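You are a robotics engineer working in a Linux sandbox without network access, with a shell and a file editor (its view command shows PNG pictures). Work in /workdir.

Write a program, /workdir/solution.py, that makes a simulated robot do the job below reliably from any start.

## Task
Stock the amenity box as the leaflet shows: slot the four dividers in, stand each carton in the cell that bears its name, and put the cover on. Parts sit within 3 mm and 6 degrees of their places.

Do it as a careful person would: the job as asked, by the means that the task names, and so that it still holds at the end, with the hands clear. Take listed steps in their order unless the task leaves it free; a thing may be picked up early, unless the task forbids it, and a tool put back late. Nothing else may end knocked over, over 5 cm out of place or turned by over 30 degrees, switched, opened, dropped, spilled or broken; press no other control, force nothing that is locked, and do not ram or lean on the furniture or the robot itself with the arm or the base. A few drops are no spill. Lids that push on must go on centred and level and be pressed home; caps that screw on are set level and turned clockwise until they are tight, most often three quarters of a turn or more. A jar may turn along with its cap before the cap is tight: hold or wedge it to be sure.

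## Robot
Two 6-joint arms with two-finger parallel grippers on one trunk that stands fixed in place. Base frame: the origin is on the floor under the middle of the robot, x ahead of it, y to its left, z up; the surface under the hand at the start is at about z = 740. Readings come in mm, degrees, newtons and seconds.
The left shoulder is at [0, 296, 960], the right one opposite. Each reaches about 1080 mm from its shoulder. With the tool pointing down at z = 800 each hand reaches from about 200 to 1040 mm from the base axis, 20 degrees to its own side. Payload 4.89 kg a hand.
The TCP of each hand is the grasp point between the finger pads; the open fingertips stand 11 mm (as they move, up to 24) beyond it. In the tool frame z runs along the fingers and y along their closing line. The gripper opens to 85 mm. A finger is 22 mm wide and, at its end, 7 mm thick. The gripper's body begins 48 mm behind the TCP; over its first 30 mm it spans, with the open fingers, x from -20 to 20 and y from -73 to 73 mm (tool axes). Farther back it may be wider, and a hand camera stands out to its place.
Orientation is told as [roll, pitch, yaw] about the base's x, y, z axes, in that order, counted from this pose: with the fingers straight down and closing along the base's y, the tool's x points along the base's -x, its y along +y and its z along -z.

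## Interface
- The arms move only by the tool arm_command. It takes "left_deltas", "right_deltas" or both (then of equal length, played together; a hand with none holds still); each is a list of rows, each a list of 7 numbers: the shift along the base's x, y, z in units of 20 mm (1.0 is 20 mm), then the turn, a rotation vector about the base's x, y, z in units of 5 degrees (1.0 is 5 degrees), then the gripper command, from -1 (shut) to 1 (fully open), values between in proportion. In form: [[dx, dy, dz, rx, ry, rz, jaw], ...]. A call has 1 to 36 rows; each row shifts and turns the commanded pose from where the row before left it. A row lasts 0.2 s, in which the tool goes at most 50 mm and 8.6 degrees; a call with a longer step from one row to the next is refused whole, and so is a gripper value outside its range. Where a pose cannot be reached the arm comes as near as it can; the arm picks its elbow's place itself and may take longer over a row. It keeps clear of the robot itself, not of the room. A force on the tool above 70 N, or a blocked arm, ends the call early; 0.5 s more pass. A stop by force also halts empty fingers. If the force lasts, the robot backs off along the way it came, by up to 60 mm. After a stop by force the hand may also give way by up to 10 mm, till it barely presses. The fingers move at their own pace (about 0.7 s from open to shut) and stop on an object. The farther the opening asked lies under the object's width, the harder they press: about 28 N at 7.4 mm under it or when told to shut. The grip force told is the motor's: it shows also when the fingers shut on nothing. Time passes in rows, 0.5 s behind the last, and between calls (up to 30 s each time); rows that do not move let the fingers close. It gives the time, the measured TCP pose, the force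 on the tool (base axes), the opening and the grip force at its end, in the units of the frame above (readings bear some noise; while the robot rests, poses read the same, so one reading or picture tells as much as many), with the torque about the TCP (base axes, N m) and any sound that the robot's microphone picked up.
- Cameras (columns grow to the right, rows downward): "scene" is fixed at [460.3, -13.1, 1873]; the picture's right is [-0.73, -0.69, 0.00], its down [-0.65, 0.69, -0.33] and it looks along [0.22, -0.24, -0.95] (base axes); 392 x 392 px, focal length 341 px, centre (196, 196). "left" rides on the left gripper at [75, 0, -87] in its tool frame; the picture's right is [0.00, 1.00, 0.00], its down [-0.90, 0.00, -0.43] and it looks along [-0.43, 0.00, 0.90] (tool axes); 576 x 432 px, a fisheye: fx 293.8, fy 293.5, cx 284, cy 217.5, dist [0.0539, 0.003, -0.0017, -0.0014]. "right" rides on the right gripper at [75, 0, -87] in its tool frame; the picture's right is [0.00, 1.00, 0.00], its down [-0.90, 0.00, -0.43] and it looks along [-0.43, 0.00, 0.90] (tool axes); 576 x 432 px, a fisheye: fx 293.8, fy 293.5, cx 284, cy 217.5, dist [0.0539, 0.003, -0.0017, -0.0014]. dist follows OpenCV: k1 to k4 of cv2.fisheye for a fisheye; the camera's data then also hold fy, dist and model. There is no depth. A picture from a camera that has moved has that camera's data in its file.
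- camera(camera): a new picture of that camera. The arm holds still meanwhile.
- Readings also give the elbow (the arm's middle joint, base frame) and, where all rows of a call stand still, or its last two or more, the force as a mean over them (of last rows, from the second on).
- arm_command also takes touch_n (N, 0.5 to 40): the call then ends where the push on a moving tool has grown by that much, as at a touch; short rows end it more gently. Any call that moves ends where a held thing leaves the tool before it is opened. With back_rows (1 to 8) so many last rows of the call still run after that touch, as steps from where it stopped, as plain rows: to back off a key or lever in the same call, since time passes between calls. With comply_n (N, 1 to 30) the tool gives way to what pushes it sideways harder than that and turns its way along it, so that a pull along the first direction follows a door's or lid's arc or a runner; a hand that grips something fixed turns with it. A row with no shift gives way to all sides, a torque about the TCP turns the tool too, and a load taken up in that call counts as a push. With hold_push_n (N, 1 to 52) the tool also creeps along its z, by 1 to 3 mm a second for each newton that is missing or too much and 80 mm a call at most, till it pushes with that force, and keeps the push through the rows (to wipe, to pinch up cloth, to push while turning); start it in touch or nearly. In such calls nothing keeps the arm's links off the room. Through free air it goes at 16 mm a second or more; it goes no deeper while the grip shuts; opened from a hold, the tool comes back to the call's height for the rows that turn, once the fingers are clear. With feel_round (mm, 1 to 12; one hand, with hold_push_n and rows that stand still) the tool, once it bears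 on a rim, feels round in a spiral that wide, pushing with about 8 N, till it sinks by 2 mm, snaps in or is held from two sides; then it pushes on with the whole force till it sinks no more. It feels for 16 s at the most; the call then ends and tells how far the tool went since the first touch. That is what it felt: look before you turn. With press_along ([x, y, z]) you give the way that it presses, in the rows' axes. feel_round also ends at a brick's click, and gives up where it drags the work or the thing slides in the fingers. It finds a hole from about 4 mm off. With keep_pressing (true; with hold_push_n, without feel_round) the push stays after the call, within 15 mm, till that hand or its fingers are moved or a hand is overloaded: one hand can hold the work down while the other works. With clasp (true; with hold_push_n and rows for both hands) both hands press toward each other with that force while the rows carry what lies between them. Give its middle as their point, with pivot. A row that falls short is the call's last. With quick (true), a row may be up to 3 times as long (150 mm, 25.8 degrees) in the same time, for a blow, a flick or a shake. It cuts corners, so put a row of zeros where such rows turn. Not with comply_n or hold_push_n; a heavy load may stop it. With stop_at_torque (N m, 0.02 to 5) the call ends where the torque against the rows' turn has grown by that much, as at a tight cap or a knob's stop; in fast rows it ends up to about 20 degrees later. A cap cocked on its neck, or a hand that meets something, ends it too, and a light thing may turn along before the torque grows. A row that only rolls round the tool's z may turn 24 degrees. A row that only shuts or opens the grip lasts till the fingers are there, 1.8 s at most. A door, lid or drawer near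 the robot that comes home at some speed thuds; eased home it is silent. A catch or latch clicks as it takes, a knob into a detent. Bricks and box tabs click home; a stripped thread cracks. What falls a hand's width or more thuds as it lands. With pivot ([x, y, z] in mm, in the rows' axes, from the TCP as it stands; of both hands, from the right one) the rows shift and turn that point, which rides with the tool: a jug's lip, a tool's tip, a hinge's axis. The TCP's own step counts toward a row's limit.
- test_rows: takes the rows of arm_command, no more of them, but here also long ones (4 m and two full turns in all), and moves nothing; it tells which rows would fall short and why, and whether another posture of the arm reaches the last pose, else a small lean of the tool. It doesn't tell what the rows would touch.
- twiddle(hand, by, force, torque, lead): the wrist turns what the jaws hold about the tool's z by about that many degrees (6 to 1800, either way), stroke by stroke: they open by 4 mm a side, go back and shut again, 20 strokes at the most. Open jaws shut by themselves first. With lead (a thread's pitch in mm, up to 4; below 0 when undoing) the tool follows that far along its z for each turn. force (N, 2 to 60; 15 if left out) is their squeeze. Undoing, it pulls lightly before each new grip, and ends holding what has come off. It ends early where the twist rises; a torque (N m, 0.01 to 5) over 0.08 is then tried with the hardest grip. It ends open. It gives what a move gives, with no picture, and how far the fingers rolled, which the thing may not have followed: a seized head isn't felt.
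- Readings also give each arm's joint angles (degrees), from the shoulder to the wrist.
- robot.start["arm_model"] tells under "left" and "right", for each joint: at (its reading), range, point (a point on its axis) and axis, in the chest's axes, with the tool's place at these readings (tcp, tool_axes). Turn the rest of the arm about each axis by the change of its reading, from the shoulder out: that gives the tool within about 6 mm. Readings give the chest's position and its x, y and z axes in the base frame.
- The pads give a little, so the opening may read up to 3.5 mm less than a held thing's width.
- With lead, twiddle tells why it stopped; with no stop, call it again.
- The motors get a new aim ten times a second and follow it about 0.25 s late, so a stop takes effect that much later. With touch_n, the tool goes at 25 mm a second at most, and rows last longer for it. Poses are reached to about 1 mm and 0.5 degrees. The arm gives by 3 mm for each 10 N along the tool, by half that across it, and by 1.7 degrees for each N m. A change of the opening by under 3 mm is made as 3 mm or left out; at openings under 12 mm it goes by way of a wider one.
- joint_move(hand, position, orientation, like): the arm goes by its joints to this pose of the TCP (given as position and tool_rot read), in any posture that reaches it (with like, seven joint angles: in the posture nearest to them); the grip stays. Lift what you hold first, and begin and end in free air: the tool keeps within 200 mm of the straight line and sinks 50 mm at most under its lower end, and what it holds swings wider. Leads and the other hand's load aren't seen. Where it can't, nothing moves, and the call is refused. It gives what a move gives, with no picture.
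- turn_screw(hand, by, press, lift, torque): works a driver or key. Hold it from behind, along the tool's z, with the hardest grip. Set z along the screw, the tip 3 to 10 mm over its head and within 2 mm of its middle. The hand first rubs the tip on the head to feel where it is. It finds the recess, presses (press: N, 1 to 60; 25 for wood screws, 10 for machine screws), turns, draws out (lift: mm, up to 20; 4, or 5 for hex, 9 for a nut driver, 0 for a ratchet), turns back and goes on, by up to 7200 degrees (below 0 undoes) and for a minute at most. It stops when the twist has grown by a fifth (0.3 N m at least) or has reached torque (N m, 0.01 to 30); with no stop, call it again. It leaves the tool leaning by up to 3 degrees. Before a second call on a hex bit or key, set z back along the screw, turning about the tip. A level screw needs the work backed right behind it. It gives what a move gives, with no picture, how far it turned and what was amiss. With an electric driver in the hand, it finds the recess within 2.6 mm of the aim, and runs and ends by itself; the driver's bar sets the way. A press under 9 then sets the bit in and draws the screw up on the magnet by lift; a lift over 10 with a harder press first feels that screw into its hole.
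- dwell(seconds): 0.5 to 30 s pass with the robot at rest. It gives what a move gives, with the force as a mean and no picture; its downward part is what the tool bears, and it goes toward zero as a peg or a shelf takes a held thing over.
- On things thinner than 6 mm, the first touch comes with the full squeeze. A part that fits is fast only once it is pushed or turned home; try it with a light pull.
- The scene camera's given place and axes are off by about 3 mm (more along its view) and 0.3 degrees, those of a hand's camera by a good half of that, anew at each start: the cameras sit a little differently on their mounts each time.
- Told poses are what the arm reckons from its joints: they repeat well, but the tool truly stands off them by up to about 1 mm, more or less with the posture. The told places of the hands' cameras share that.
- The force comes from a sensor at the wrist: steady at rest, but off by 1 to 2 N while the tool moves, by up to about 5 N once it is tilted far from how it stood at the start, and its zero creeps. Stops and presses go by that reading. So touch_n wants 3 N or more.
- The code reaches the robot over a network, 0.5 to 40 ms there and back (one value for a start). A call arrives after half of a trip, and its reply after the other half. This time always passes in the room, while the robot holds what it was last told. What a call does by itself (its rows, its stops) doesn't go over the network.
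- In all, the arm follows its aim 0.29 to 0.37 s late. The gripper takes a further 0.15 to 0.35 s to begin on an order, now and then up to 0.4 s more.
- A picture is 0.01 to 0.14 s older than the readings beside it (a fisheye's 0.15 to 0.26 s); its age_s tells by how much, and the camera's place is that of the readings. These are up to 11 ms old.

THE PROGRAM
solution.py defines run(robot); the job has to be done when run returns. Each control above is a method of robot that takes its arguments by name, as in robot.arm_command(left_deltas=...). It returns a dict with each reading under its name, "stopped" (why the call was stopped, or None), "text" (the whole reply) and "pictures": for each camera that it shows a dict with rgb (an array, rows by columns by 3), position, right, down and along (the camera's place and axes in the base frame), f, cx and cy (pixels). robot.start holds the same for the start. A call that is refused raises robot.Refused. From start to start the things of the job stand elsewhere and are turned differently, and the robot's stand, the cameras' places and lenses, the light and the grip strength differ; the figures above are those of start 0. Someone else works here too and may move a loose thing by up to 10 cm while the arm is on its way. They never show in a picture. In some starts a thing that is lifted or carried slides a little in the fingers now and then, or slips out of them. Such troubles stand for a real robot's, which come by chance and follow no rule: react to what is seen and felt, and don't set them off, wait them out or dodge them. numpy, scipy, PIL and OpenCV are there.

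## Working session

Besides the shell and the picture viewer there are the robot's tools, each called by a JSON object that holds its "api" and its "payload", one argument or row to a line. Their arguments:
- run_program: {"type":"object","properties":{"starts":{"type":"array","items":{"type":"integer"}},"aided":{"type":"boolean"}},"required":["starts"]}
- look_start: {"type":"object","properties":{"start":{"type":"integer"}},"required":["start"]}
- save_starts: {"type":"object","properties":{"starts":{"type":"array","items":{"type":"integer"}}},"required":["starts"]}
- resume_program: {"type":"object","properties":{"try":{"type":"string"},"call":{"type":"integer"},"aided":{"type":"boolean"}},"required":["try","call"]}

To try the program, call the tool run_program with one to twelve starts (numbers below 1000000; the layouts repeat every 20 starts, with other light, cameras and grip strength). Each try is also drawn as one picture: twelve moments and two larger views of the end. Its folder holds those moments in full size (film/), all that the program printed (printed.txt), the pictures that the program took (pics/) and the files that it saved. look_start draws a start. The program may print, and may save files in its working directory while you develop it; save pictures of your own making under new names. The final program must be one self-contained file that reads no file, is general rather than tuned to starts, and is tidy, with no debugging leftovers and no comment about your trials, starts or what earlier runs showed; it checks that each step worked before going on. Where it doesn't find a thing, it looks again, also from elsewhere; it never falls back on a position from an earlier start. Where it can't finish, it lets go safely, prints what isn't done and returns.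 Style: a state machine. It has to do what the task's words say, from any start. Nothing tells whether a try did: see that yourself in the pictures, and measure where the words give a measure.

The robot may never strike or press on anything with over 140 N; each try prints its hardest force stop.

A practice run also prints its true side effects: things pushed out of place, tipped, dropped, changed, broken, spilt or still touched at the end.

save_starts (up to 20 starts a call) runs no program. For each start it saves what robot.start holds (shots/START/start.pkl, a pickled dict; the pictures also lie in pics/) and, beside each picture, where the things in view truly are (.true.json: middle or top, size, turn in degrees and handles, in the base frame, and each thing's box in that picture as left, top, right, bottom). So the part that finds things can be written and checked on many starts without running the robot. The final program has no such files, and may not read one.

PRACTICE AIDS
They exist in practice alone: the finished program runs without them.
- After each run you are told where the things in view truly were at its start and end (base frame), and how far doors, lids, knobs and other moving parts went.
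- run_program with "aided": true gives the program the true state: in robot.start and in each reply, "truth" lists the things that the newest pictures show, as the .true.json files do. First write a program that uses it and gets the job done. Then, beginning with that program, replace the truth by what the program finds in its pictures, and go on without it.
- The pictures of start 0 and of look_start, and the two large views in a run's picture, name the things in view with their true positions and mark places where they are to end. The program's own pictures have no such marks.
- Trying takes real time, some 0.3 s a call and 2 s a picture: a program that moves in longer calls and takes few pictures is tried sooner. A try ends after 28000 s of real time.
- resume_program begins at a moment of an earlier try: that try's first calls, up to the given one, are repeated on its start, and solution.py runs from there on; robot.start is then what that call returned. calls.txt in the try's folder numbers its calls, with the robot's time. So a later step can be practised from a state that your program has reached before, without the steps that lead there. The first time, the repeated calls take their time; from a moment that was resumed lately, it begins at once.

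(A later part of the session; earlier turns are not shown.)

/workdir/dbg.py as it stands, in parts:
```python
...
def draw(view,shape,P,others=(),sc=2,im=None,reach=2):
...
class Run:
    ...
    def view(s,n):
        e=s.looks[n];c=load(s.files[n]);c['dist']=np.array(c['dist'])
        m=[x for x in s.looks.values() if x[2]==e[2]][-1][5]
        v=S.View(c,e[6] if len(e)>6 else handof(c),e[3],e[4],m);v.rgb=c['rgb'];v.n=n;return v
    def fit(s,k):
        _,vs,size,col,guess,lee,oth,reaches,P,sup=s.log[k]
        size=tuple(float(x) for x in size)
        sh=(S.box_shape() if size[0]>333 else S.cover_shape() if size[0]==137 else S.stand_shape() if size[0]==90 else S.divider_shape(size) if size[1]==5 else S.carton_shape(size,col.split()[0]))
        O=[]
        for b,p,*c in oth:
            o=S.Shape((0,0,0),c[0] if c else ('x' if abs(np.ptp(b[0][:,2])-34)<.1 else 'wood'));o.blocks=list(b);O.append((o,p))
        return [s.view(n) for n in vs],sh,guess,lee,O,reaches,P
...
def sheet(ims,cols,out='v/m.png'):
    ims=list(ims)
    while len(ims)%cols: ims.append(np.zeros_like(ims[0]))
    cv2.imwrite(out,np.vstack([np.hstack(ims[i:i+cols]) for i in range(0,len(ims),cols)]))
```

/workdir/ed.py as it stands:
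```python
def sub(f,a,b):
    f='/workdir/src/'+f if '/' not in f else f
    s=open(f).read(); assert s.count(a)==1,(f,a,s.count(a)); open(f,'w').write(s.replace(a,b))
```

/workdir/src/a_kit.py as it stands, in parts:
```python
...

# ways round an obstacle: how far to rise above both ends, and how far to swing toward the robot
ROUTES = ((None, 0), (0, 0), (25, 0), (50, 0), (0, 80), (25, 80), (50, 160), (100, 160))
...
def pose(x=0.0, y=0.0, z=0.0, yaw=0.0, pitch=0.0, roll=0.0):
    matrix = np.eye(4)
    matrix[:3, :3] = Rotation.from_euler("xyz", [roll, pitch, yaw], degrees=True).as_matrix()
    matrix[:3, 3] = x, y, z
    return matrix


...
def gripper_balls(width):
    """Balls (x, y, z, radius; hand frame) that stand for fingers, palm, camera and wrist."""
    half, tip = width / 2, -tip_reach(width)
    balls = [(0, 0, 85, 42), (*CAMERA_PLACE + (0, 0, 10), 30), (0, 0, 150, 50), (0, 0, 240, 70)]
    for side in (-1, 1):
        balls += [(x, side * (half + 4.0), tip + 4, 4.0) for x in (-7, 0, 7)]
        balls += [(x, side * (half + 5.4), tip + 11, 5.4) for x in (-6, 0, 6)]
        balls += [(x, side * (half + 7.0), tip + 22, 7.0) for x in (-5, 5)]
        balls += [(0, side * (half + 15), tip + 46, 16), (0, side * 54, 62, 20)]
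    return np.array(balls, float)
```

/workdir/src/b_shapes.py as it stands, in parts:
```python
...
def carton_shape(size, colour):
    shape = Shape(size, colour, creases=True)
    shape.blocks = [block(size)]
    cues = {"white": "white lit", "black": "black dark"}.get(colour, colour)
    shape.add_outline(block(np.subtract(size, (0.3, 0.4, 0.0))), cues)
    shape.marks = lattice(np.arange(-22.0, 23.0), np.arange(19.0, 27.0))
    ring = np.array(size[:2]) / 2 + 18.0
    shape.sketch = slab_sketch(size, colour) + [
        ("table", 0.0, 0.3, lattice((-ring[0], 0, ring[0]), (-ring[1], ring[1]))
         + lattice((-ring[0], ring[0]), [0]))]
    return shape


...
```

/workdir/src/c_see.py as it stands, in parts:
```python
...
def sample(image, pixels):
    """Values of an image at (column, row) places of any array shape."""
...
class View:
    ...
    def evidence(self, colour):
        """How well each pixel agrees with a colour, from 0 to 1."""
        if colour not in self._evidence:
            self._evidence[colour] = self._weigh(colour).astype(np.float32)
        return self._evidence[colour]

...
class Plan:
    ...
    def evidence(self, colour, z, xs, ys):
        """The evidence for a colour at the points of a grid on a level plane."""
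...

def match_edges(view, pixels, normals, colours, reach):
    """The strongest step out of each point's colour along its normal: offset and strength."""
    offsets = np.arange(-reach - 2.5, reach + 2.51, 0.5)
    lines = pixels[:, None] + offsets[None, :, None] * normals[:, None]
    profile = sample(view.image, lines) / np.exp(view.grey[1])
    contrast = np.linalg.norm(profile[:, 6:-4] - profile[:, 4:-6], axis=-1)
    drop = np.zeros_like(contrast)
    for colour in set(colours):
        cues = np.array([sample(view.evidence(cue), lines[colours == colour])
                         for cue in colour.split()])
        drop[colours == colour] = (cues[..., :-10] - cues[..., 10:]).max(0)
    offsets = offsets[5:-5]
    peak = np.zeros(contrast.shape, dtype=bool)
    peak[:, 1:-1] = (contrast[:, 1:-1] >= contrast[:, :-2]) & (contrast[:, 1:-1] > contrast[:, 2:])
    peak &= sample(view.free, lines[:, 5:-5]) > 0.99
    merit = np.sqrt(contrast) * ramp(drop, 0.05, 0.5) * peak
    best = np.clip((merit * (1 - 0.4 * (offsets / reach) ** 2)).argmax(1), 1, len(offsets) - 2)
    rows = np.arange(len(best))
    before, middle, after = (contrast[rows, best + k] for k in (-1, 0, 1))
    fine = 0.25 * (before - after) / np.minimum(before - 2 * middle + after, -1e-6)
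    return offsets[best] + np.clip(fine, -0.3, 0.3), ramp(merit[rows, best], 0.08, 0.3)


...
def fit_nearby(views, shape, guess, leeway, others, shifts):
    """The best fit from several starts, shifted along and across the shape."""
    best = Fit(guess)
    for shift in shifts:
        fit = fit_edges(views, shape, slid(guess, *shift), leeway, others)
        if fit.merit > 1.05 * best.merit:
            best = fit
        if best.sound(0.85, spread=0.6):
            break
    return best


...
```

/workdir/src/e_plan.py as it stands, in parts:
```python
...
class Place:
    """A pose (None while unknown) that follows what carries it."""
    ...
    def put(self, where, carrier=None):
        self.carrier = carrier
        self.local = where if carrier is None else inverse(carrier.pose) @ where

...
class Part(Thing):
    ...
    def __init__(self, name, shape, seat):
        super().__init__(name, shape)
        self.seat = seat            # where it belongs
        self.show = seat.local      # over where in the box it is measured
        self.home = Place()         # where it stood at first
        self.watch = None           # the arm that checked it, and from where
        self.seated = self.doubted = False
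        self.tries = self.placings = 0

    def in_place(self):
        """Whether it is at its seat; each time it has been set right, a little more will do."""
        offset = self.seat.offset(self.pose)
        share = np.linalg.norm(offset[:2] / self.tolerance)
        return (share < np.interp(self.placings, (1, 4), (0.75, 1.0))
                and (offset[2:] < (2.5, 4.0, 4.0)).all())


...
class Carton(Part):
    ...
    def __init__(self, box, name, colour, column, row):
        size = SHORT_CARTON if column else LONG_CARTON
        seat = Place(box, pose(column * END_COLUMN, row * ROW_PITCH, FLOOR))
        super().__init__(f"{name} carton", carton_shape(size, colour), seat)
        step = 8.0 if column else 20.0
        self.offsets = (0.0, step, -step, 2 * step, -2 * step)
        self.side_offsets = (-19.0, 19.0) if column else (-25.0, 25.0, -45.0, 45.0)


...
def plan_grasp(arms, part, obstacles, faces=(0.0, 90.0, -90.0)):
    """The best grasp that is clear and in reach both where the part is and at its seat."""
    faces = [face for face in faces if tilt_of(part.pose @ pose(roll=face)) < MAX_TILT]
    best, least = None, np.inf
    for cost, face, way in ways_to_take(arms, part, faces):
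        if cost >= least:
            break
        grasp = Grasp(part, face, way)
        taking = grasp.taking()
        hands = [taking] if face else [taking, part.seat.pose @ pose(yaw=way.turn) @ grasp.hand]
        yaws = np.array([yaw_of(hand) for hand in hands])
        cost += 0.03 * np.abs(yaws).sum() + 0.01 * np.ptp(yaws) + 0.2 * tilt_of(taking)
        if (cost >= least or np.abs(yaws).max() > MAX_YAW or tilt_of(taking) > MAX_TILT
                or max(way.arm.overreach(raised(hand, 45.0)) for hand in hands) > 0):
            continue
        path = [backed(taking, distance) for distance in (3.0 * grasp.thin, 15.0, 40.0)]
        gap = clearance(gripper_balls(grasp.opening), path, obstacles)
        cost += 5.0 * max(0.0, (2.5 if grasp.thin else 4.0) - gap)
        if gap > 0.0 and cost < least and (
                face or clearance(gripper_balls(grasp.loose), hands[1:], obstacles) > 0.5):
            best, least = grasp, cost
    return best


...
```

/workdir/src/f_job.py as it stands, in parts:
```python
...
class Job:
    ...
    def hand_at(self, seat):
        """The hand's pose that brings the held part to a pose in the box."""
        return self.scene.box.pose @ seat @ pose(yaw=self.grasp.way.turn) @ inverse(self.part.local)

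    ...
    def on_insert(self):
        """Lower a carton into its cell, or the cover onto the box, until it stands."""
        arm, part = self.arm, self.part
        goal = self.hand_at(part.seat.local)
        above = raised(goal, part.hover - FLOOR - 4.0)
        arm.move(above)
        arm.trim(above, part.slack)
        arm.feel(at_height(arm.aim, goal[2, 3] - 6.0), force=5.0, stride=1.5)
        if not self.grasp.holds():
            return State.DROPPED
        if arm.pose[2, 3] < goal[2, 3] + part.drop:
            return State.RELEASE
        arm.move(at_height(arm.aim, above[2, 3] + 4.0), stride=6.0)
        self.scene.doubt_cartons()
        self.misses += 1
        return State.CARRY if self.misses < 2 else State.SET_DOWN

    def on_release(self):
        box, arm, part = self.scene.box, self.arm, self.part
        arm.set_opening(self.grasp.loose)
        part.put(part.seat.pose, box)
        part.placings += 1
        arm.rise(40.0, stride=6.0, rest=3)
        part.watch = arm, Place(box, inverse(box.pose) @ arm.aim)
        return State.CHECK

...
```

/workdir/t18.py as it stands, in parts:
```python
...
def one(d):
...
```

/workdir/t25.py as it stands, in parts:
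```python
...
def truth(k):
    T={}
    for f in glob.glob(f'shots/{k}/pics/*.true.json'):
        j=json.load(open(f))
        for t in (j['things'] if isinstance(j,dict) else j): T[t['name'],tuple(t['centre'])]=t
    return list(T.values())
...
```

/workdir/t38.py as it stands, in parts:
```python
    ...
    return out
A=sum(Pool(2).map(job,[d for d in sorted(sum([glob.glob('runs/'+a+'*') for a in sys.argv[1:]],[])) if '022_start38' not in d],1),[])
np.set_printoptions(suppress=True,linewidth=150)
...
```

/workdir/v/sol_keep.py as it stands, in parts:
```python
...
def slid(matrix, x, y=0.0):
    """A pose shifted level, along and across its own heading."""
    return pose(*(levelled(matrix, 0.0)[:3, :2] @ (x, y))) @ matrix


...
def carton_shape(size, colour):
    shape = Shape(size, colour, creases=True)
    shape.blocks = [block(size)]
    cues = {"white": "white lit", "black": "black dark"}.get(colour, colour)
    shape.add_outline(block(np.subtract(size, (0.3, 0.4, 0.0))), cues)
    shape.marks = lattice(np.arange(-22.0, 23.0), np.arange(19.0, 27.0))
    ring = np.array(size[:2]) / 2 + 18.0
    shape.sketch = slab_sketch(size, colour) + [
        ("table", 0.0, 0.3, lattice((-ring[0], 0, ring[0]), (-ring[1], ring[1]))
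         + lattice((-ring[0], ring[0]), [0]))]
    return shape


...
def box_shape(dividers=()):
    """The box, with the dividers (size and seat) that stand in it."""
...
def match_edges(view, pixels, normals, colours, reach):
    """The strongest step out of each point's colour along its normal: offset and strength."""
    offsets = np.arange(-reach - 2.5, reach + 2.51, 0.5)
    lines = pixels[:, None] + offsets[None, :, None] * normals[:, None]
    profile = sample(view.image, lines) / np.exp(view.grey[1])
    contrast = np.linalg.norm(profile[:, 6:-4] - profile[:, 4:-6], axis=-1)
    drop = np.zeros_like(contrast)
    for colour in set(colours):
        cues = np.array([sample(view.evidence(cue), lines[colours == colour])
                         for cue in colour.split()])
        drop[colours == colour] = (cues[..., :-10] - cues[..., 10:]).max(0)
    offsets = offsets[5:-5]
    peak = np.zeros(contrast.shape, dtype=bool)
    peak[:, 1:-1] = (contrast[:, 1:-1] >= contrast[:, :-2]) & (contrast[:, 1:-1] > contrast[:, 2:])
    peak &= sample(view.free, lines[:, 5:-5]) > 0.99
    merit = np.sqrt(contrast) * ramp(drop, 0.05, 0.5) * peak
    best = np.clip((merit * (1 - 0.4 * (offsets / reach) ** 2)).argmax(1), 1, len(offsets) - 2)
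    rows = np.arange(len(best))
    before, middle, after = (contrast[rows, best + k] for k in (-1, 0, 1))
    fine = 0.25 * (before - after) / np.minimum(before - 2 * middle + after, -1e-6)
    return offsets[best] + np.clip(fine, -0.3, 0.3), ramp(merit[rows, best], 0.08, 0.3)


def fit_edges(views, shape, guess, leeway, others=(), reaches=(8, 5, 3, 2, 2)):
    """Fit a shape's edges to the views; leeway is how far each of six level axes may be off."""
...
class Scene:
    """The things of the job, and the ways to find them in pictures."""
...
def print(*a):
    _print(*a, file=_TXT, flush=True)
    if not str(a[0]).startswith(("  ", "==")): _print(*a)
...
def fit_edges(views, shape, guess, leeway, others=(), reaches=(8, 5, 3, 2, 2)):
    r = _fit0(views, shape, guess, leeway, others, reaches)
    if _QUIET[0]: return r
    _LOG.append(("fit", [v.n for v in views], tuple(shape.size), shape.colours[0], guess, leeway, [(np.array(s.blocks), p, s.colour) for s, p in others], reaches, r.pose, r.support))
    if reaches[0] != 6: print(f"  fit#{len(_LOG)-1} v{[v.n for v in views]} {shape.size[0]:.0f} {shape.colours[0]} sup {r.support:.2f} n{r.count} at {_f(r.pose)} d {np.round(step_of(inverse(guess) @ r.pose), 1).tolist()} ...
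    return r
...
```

```bash
cd /workdir && python - <<'E'
from ed import sub
sub('a_kit.py','''        balls += [(x, side * (half + 5.4), tip + 11, 5.4) for x in (-6, 0, 6)]
        balls += [(x, side * (half + 7.0), tip + 22, 7.0) for x in (-5, 5)]
''','''        balls += [(x, side * (half + 6.8), tip + 12, 6.8) for x in (-5, 0, 5)]
        balls += [(x, side * (half + 7.3), tip + 22, 7.3) for x in (-5, 5)]
''')
sub('e_plan.py','''        self.seat = seat            # where it belongs
''','''        self.seat = seat            # where it belongs
        self.target = seat          # where it is put
''')
sub('e_plan.py','''        step = 8.0 if column else 20.0
''','''        self.target = Place(box, pose(y=row * FINGER_ROOM) @ seat.local)
        step = 8.0 if column else 20.0
''')
sub('e_plan.py','[taking, part.seat.pose @ pose(yaw=way.turn) @ grasp.hand]','[taking, part.target.pose @ pose(yaw=way.turn) @ grasp.hand]')
sub('e_plan.py','(1, 4), (0.75, 1.0))','(1, 4), (0.8, 1.0))')
sub('f_job.py','goal = self.hand_at(part.seat.local)','goal = self.hand_at(part.target.local)')
sub('f_job.py','part.put(part.seat.pose, box)','part.put(part.target.pose, box)')
sub('a_kit.py','''# ways round an obstacle''','''# the outer rows of cartons are set this far outward, so that a finger fits in between
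FINGER_ROOM = 1.0

# ways round an obstacle''')
E
sh build.sh dev; grep -e "v\[27\] 55" runs/026_start44/log.txt | cut -c1-140;  grep -e "v\[23\] 55" runs/026_start45/log.txt | cut -c1-140; grep -B22 -m1 "on_check hand cream carton -> SEARCH" runs/026_start46/log.txt | grep -e " 55 " -e truth | cut -c1-140; grep -B40 -m1 "judge shoe sponge carton False .2.7" runs/026_start48/log.txt | grep -e " 55 " -e truth | cut -c1-140 | tail -7
```

```text
  fit#204 v[27] 55 pink sup 0.59 n23 at 794.9 113.7 747.6 -90.6 -0.0 -0.0 d [-0.7, 0.8, 0.1, -0.0, -0.0, 0.2] sx 0.34
  fit#205 v[27] 55 pink sup 0.59 n23 at 794.9 113.7 747.6 -90.6 -0.0 -0.0 d [-0.7, 0.8, 0.1, -0.0, -0.0, 0.2] sx 0.34
  fit#206 v[27] 55 pink sup 0.12 n5 at 805.5 113.5 747.6 -91.7 -0.0 -0.0 d [-0.7, 2.3, 0.1, -0.0, -0.0, -0.8] sx 0.45
  fit#207 v[27] 55 pink sup 0.04 n2 at 786.3 113.8 747.5 -91.2 -0.0 -0.0 d [-0.7, 1.1, 0.0, -0.0, -0.0, -0.4] sx 0.37
  fit#208 v[27] 55 pink sup 0.48 n20 at 794.9 107.2 747.4 -90.7 -0.0 0.0 d [-3.2, 0.8, -0.1, 0.0, -0.0, 0.1] sx 1.34
  fit#209 v[27] 55 pink sup 0.64 n23 at 794.9 117.0 747.6 -90.6 0.0 -0.0 d [5.0, 0.7, 0.1, -0.0, 0.0, 0.2] sx 0.40
  fit#167 v[23] 55 black dark sup 0.58 n38 at 779.8 207.6 747.3 -90.3 -0.0 -0.0 d [0.9, -0.0, -0.2, -0.0, -0.0, 2.1] sx 0.52
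  fit#168 v[23] 55 black dark sup 0.58 n38 at 779.8 207.6 747.3 -90.3 -0.0 -0.0 d [0.9, -0.0, -0.2, -0.0, -0.0, 2.1] sx 0.52
  fit#169 v[23] 55 black dark sup 0.78 n31 at 792.5 207.0 747.3 -92.8 -0.0 0.0 d [1.0, 3.7, -0.2, 0.0, -0.0, -0.4] sx 0.64
  fit#170 v[23] 55 black dark sup 0.38 n16 at 766.3 207.9 747.3 -91.6 -0.0 -0.0 d [1.1, -4.5, -0.2, -0.0, -0.0, 0.9] sx 0.73
  fit#171 v[23] 55 black dark sup 0.45 n27 at 779.5 201.6 747.7 -90.0 -0.0 0.0 d [-2.1, -0.1, 0.2, 0.0, -0.0, 2.4] sx 0.55
  fit#172 v[23] 55 black dark sup 0.61 n44 at 779.3 212.4 747.4 -92.2 0.0 0.0 d [5.1, -0.6, -0.1, 0.0, 0.0, 0.3] sx 0.58
  truth [([757.0, 74.0, 755.0], 102.0, 0), ([794.0, 82.0, 764.0], -77.0, 0), ([758.0, 74.0, 764.0], -77.0, 0), ([768.0, 200.0, 764.0], 102.0
  truth [([757.0, 74.0, 755.0], 102.0, 0), ([696.0, 184.0, 764.0], -77.0, 0)]
  fit#477 v[63] 55 red sup 0.44 n32 at 695.2 184.3 747.9 103.0 0.0 0.0 d [-0.0, -0.0, 0.4, 0.0, 0.0, -0.2] sx 0.31
  fit#478 v[63] 55 red sup 0.44 n32 at 695.2 184.3 747.9 103.0 0.0 0.0 d [-0.0, -0.0, 0.4, 0.0, 0.0, -0.2] sx 0.31
  fit#479 v[63] 55 red sup 0.08 n5 at 686.4 182.2 747.7 103.1 0.0 -0.0 d [-0.0, -0.0, 0.2, -0.0, 0.0, -0.1] sx 0.41
  fit#480 v[63] 55 red sup 0.09 n4 at 706.6 186.9 747.6 104.1 0.0 0.0 d [-0.1, -2.8, 0.1, 0.0, 0.0, 0.9] sx 0.44
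  fit#481 v[63] 55 red sup 0.30 n19 at 693.3 187.1 747.7 106.0 -0.0 -0.0 d [-5.9, 1.2, 0.2, 0.0, -0.0, 2.7] sx 0.41
  fit#482 v[63] 55 red sup 0.33 n21 at 694.7 186.9 747.3 102.7 0.0 -0.0 d [11.6, -0.2, -0.2, -0.0, 0.0, -0.5] sx 0.36
  fit#169 v[32] 55 black dark sup 0.04 n3 at 557.0 -399.1 740.0 145.2 0.0 -0.0 d [0.2, 2.1, 0.0, -0.0, 0.0, -0.6] sx 2.33
  fit#170 v[32] 55 black dark sup 0.04 n3 at 557.0 -399.1 740.0 145.2 0.0 -0.0 d [0.2, 2.1, 0.0, -0.0, 0.0, -0.6] sx 2.33
  fit#171 v[32] 55 black dark sup 0.03 n2 at 554.0 -403.8 740.0 146.4 -0.0 0.0 d [-0.0, -1.4, -0.0, 0.0, -0.0, 0.6] sx 3.00
  fit#172 v[32] 55 black dark sup 0.02 n2 at 561.2 -392.9 740.0 144.6 0.0 -0.0 d [0.2, 3.5, -0.0, -0.0, 0.0, -1.2] sx 1.42
  fit#173 v[32] 55 black dark sup 0.00 n0 at 550.8 -392.5 740.0 145.8 0.0 0.0 d [0.0, 0.0, 0.0, 0.0, 0.0, 0.0] sx 3.00
  fit#174 v[32] 55 black dark sup 0.08 n7 at 564.3 -404.7 740.0 144.9 -0.0 -0.0 d [-0.0, 2.5, -0.0, -0.0, -0.0, -0.9] sx 3.00
  truth [([704.0, -65.0, 755.0], 82.0, 0), ([614.0, -444.0, 757.0], 146.0, 0)]
```

```bash
cd /workdir && cat > t41.py <<'E'
from dbg import *
import sys,collections,inspect
from multiprocessing import Pool
src=inspect.getsource(S.match_edges)
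old='drop[colours == colour] = (cues[..., :-10] - cues[..., 10:]).max(0)'
new='''dd = cues[..., :-10] - cues[..., 10:]
        if GATE[0] and colour.split()[0] in ("red","pink","yellow","blue","green","purple","black","white") and "plain" not in colour:
            dd[1:] = GATE[1]*np.minimum(dd[1:],1.0)*cues[0, :, :-10]
        drop[colours == colour] = dd.max(0)'''
assert old in src
S.GATE=[0,1];exec(src.replace(old,new),S.__dict__)
VAR=[(0,1,lambda c:{"white":"white lit","black":"black dark"}.get(c,c)),(1,1,lambda c:c+" lit"+" dark"*(c=="black")),(1,.5,lambda c:c+" lit"+" dark"*(c=="black"))]
def job(d):
    R=Run(d);C={};out=[]
    for k,e in enumerate(R.log):
        if e[0]=='fit' and e[7][0]==8 and len(e[1])==1 and e[2][1]==22: C.setdefault(e[1][0],k)
    for n,k in C.items():
        if n not in R.truth: continue
        V,sh,g,lee,O,re,P=R.fit(k)
        c=min(R.truth[n],key=lambda t:np.linalg.norm(t['centre']-g[:3,3]-[0,0,17]))
        if np.linalg.norm(c['centre']-g[:3,3]-[0,0,17])>4.5 or c['tilt']>1: continue
        row=[]
        for gate,w,cue in VAR:
            S.GATE[:]=gate,w;sh.colours=np.full(len(sh.points),cue(sh.colour))
            F=[S.fit_edges(V,sh,S.slid(g,*s),lee,O) for s in S.SHIFTS]
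            err=[np.linalg.norm(f.pose[:2,3]-c['centre'][:2]) for f in F]
            row.append((err[0],F[0].support,max([f.merit for f,e in zip(F,err) if e>2.8]+[0])/max(1,F[0].merit)))
        out.append((sh.colour+('/cell' if g[2,3]>745 else ''),row,d[5:8]+d[14:],n))
    return out
A=sum(Pool(2).map(job,[d for d in sorted(sum([glob.glob('runs/'+a+'*') for a in sys.argv[1:]],[])) if '022_start38' not in d],1),[])
pickle.dump(A,open('v/t41.pkl','wb'))
for k in sorted({a[0] for a in A},key=lambda k:('/' in k,k)):
    X=np.array([a[1] for a in A if a[0]==k]);print('%-12s%3d'%(k,len(X)),' | '.join('e %.2f/%.1f s %.2f/%.2f r %.2f'%(np.sqrt((x[:,0]**2).mean()),x[:,0].max(),np.median(x[:,1]),x[:,1].min(),x[:,2].max()) for x in X.transpose(1,0,2)))
E
time python t41.py 026 024
```

```text
black        40 e 0.64/1.1 s 0.90/0.76 r 0.51 | e 0.63/1.1 s 0.93/0.82 r 0.50 | e 0.64/1.1 s 0.91/0.79 r 0.46
blue         36 e 0.50/0.8 s 1.00/0.95 r 0.40 | e 0.50/0.8 s 1.00/0.95 r 0.42 | e 0.50/0.8 s 1.00/0.95 r 0.43
green        72 e 0.69/1.4 s 0.97/0.90 r 0.91 | e 0.69/1.4 s 0.97/0.93 r 0.91 | e 0.69/1.4 s 0.97/0.93 r 0.91
pink         36 e 0.65/1.0 s 0.98/0.77 r 0.33 | e 0.65/1.0 s 0.98/0.77 r 0.44 | e 0.65/1.0 s 0.98/0.79 r 0.43
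purple       36 e 0.55/1.0 s 0.99/0.93 r 0.56 | e 0.55/1.0 s 0.99/0.93 r 0.59 | e 0.55/1.0 s 0.99/0.92 r 0.54
red          36 e 0.67/1.2 s 1.00/0.94 r 0.20 | e 0.67/1.2 s 1.00/0.94 r 0.34 | e 0.67/1.2 s 1.00/0.94 r 0.34
white        38 e 0.54/1.0 s 1.00/0.94 r 0.86 | e 0.54/1.0 s 0.94/0.61 r 0.80 | e 0.54/1.0 s 0.94/0.61 r 0.80
yellow       36 e 0.66/1.3 s 0.99/0.89 r 0.24 | e 0.66/1.3 s 0.99/0.89 r 0.33 | e 0.66/1.3 s 0.99/0.89 r 0.33
black/cell   46 e 1.03/4.7 s 0.90/0.57 r 1.28 | e 0.76/1.8 s 0.90/0.71 r 0.77 | e 0.76/1.8 s 0.90/0.69 r 0.73
blue/cell    38 e 0.79/1.7 s 0.93/0.77 r 0.63 | e 0.80/1.7 s 0.93/0.77 r 0.71 | e 0.79/1.7 s 0.93/0.77 r 0.71
green/cell   72 e 0.59/1.1 s 0.98/0.89 r 1.00 | e 0.59/1.1 s 0.99/0.93 r 1.00 | e 0.59/1.1 s 0.99/0.93 r 1.00
pink/cell    44 e 0.61/1.2 s 0.78/0.56 r 1.18 | e 0.61/1.2 s 0.78/0.56 r 1.18 | e 0.61/1.2 s 0.78/0.56 r 1.18
purple/cell  40 e 0.60/1.0 s 0.87/0.74 r 0.70 | e 0.60/1.0 s 0.87/0.74 r 0.73 | e 0.60/1.0 s 0.87/0.74 r 0.73
red/cell     38 e 0.74/1.7 s 0.71/0.46 r 0.74 | e 0.78/1.7 s 0.92/0.74 r 0.68 | e 0.78/1.7 s 0.92/0.74 r 0.62
white/cell   42 e 0.77/2.3 s 1.00/0.94 r 0.96 | e 0.75/2.1 s 0.96/0.73 r 0.98 | e 0.75/2.1 s 0.96/0.73 r 0.98
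yellow/cell  35 e 0.86/1.7 s 0.89/0.71 r 0.67 | e 0.87/1.8 s 0.94/0.74 r 0.73 | e 0.87/1.8 s 0.94/0.74 r 0.84
real	2m57.943s
user	5m3.911s
sys	0m1.466s
```

```bash
cd /workdir && python - <<'E'
from ed import sub
sub('c_see.py','''        cues = np.array([sample(view.evidence(cue), lines[colours == colour])
                         for cue in colour.split()])
        drop[colours == colour] = (cues[..., :-10] - cues[..., 10:]).max(0)
''','''        drop[colours == colour] = np.max([fall_of(view, cue, lines[colours == colour])
                                          for cue in colour.split()], axis=0)
''')
sub('c_see.py','''def match_edges(''','''def fall_of(view, cue, lines):
    """How far the evidence for a cue falls along lines; "lit/red" counts only out of red."""
    cue, _, ground = cue.partition("/")
    values = sample(view.evidence(cue), lines)
    fall = np.minimum(values[:, :-10] - values[:, 10:], 1.0)
    return fall * sample(view.evidence(ground), lines[:, :-10]) if ground else fall


def match_edges(''')
sub('c_see.py','if fit.merit > 1.05 * best.merit:','if fit.merit > 1.2 * best.merit:')
sub('c_see.py','''"""The best fit from several starts, shifted along and across the shape."""''','''"""The fit from a guess, unless a start along or across the shape gives a far better one."""''')
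sub('b_shapes.py','''cues = {"white": "white lit", "black": "black dark"}.get(colour, colour)''','''cues = {"white": "white lit", "black": "black lit/black dark/black"}.get(
        colour, f"{colour} lit/{colour}")''')
E
sh build.sh dev; CRE=0 KZ=0 python t30.py 026 024 | sed 's/, 0.0, inf//'; python t18.py 026 | paste -sd' '
```

```text
rms [0.64 0.43 0.94 0.53] bad 1 of 274
('wood311', '02422', 10) [[-3.1, 0.6, -11.0, 6.5]]
('wood137', '02424', 73) [[2.3, -0.1, 1.1, -0.3]]
('purple55', '02642', 71) [[-0.3, 0.1, 0.7, -3.5]]
026_start41 14s  026_start42 15s  026_start43 13s  026_start44 13s  026_start45 13s cotton buds carton:4 026_start46 14s  026_start47 13s stand:6 026_start48 19s comb carton:none 026_start49 12s  026_start50 12s  026_start51 13s  026_start52 12s 
```

```bash
cd /workdir && grep "^    stand" runs/026_start47/log.txt; cat > t42.py <<'E'
import re,glob,sys,collections,numpy as np
for d in sorted(sum([glob.glob('runs/'+a+'*') for a in sys.argv[1:]],[])):
    G=collections.defaultdict(list)
    for l in open(d+'/log.txt'):
        m=re.match(r'\s+fit#\d+ v\[(\d+)\] (\d+) (\w+).* sup ([\d.]+) n(\d+) at (\S+) (\S+)',l)
        if m: G[m[1],m[2],m[3]].append((float(m[4])*int(m[5]),float(m[4]),float(m[6]),float(m[7])))
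    for k,v in G.items():
        b=max(v)
        if b[1]>.55 and b[0]>1.05*v[0][0] and b[0]<1.6*v[0][0] and np.hypot(b[2]-v[0][2],b[3]-v[0][3])>1.5: print(d[5:],k,'ratio %.2f'%(b[0]/v[0][0]),v[0][1:],b[1:])
E
python t42.py 026 025 024 022
```

```text
    stand 554.1 444.7 740.0 -6.7 0.0 0.0
022_start22 ('16', '335', 'wood') ratio 1.07 (0.73, 784.4, -84.8) (0.75, 785.8, -86.0)
022_start23 ('65', '335', 'wood') ratio 1.50 (0.76, 591.0, -51.1) (0.94, 588.8, -51.5)
022_start30 ('18', '90', 'wood') ratio 1.09 (0.92, 554.2, 385.4) (0.96, 558.4, 393.3)
022_start37 ('29', '335', 'wood') ratio 1.07 (0.93, 728.3, -39.9) (0.97, 726.6, -40.3)
022_start38 ('18', '335', 'wood') ratio 1.53 (0.7, 769.7, -108.6) (0.86, 771.5, -110.1)
024_start22 ('16', '335', 'wood') ratio 1.06 (0.75, 780.1, -89.1) (0.77, 781.5, -87.7)
024_start38 ('40', '55', 'pink') ratio 1.39 (0.61, 762.3, 10.3) (0.7, 762.3, 8.6)
026_start42 ('15', '334', 'wood') ratio 1.11 (0.75, 780.3, -89.1) (0.79, 781.4, -90.8)
026_start42 ('56', '334', 'wood') ratio 1.07 (0.84, 776.7, -90.3) (0.92, 776.8, -82.4)
026_start42 ('58', '334', 'wood') ratio 1.07 (0.83, 777.5, -83.7) (0.84, 777.4, -90.4)
026_start44 ('27', '55', 'pink') ratio 1.08 (0.59, 794.9, 113.7) (0.64, 794.9, 117.0)
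026_start45 ('23', '55', 'black') ratio 1.22 (0.58, 779.8, 207.6) (0.61, 779.3, 212.4)
026_start48 ('37', '55', 'black') ratio 1.06 (0.81, 652.3, -178.8) (0.8, 651.9, -182.1)
026_start50 ('69', '137', 'wood') ratio 1.27 (0.78, 452.5, 38.8) (0.88, 450.8, 38.9)
```

```bash
cd /workdir && cat > t37.py <<'E'
from dbg import *
import sys
ims=[]
for a in sys.argv[1:]:
    r,n,j=a.split(':');R=Run(r);n=int(n)
    K=[k for k,e in enumerate(R.log) if e[0]=='fit' and e[1]==[n] and e[2][0]>333]
    k=K[0] if j=='0' else max(K,key=lambda k:R.log[k][9]);V,sh,g,lee,O,re,P=R.fit(k)
    sh=S.box_shape([(p.shape.size,p.seat.local) for p in S.Scene().dividers])
    im=draw(V[0],sh,P,O,2)
    ims.append(im[0:700,230:920].copy())
sheet(ims,len(ims))
E
python t37.py 026_start42:56:0 026_start42:56:1
```

```text
(no output)
```

View /workdir/v/m.png

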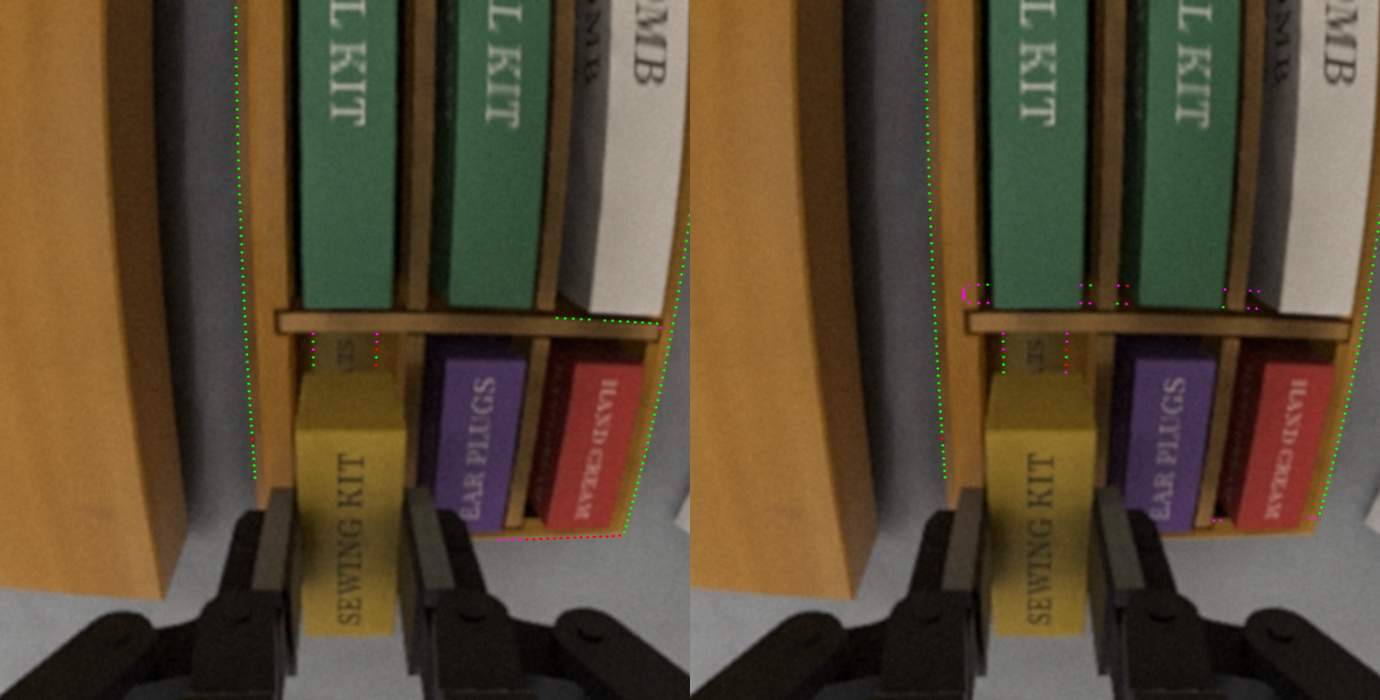

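```bash
cd /workdir && ls && cat build.sh && wc -l src/*.py && awk 'length>100 {print FILENAME": "FNR}' src/[a-f]*.py
```

```text
acc.py
build.sh
cam.py
core.py
data.py
dbg.py
drop.py
ed.py
ev.sh
fall.py
gm.py
jd.sh
lg.sh
mkdrop.sh
mont.py
off.py
only_div.py
pics
rec.sh
runs
shots
sm.sh
solution.py
src
src_v1
src_v2
src_v3
start0
summ.py
t1.py
t10.py
t11.py
t12.py
t13.py
t14.py
t15.py
t16.py
t17.py
t18.py
t19.py
t2.py
t20.py
t21.py
t22.py
t23.py
t24.py
t25.py
t26.py
t27.py
t28.py
t29.py
t3.py
t30.py
t30b.py
t31.py
t31b.py
t32.py
t33.py
t34.py
t35.py
t36.py
t37.py
t38.py
t39.py
t4.py
t40.sh
t41.py
t42.py
t5.py
t6.py
t7.py
t8.py
t9.py
t_seek.py
v
x1.py
x2.py
x3.py
x4.py
x5.py
x6.py
xlib.py
cat src/[a-m]_*.py > core.py
if [ "$1" = final ]; then cp core.py solution.py; elif [ "$1" = dev ]; then cat core.py src/z_dev.py $2 > solution.py; fi
  220 src/a_kit.py
  204 src/b_shapes.py
  365 src/c_see.py
  116 src/d_arm.py
  277 src/e_plan.py
  590 src/f_job.py
  106 src/z_dev.py
 1878 total
src/c_see.py: 131
src/e_plan.py: 243
src/f_job.py: 46
src/f_job.py: 104
src/f_job.py: 110
src/f_job.py: 113
src/f_job.py: 140
```

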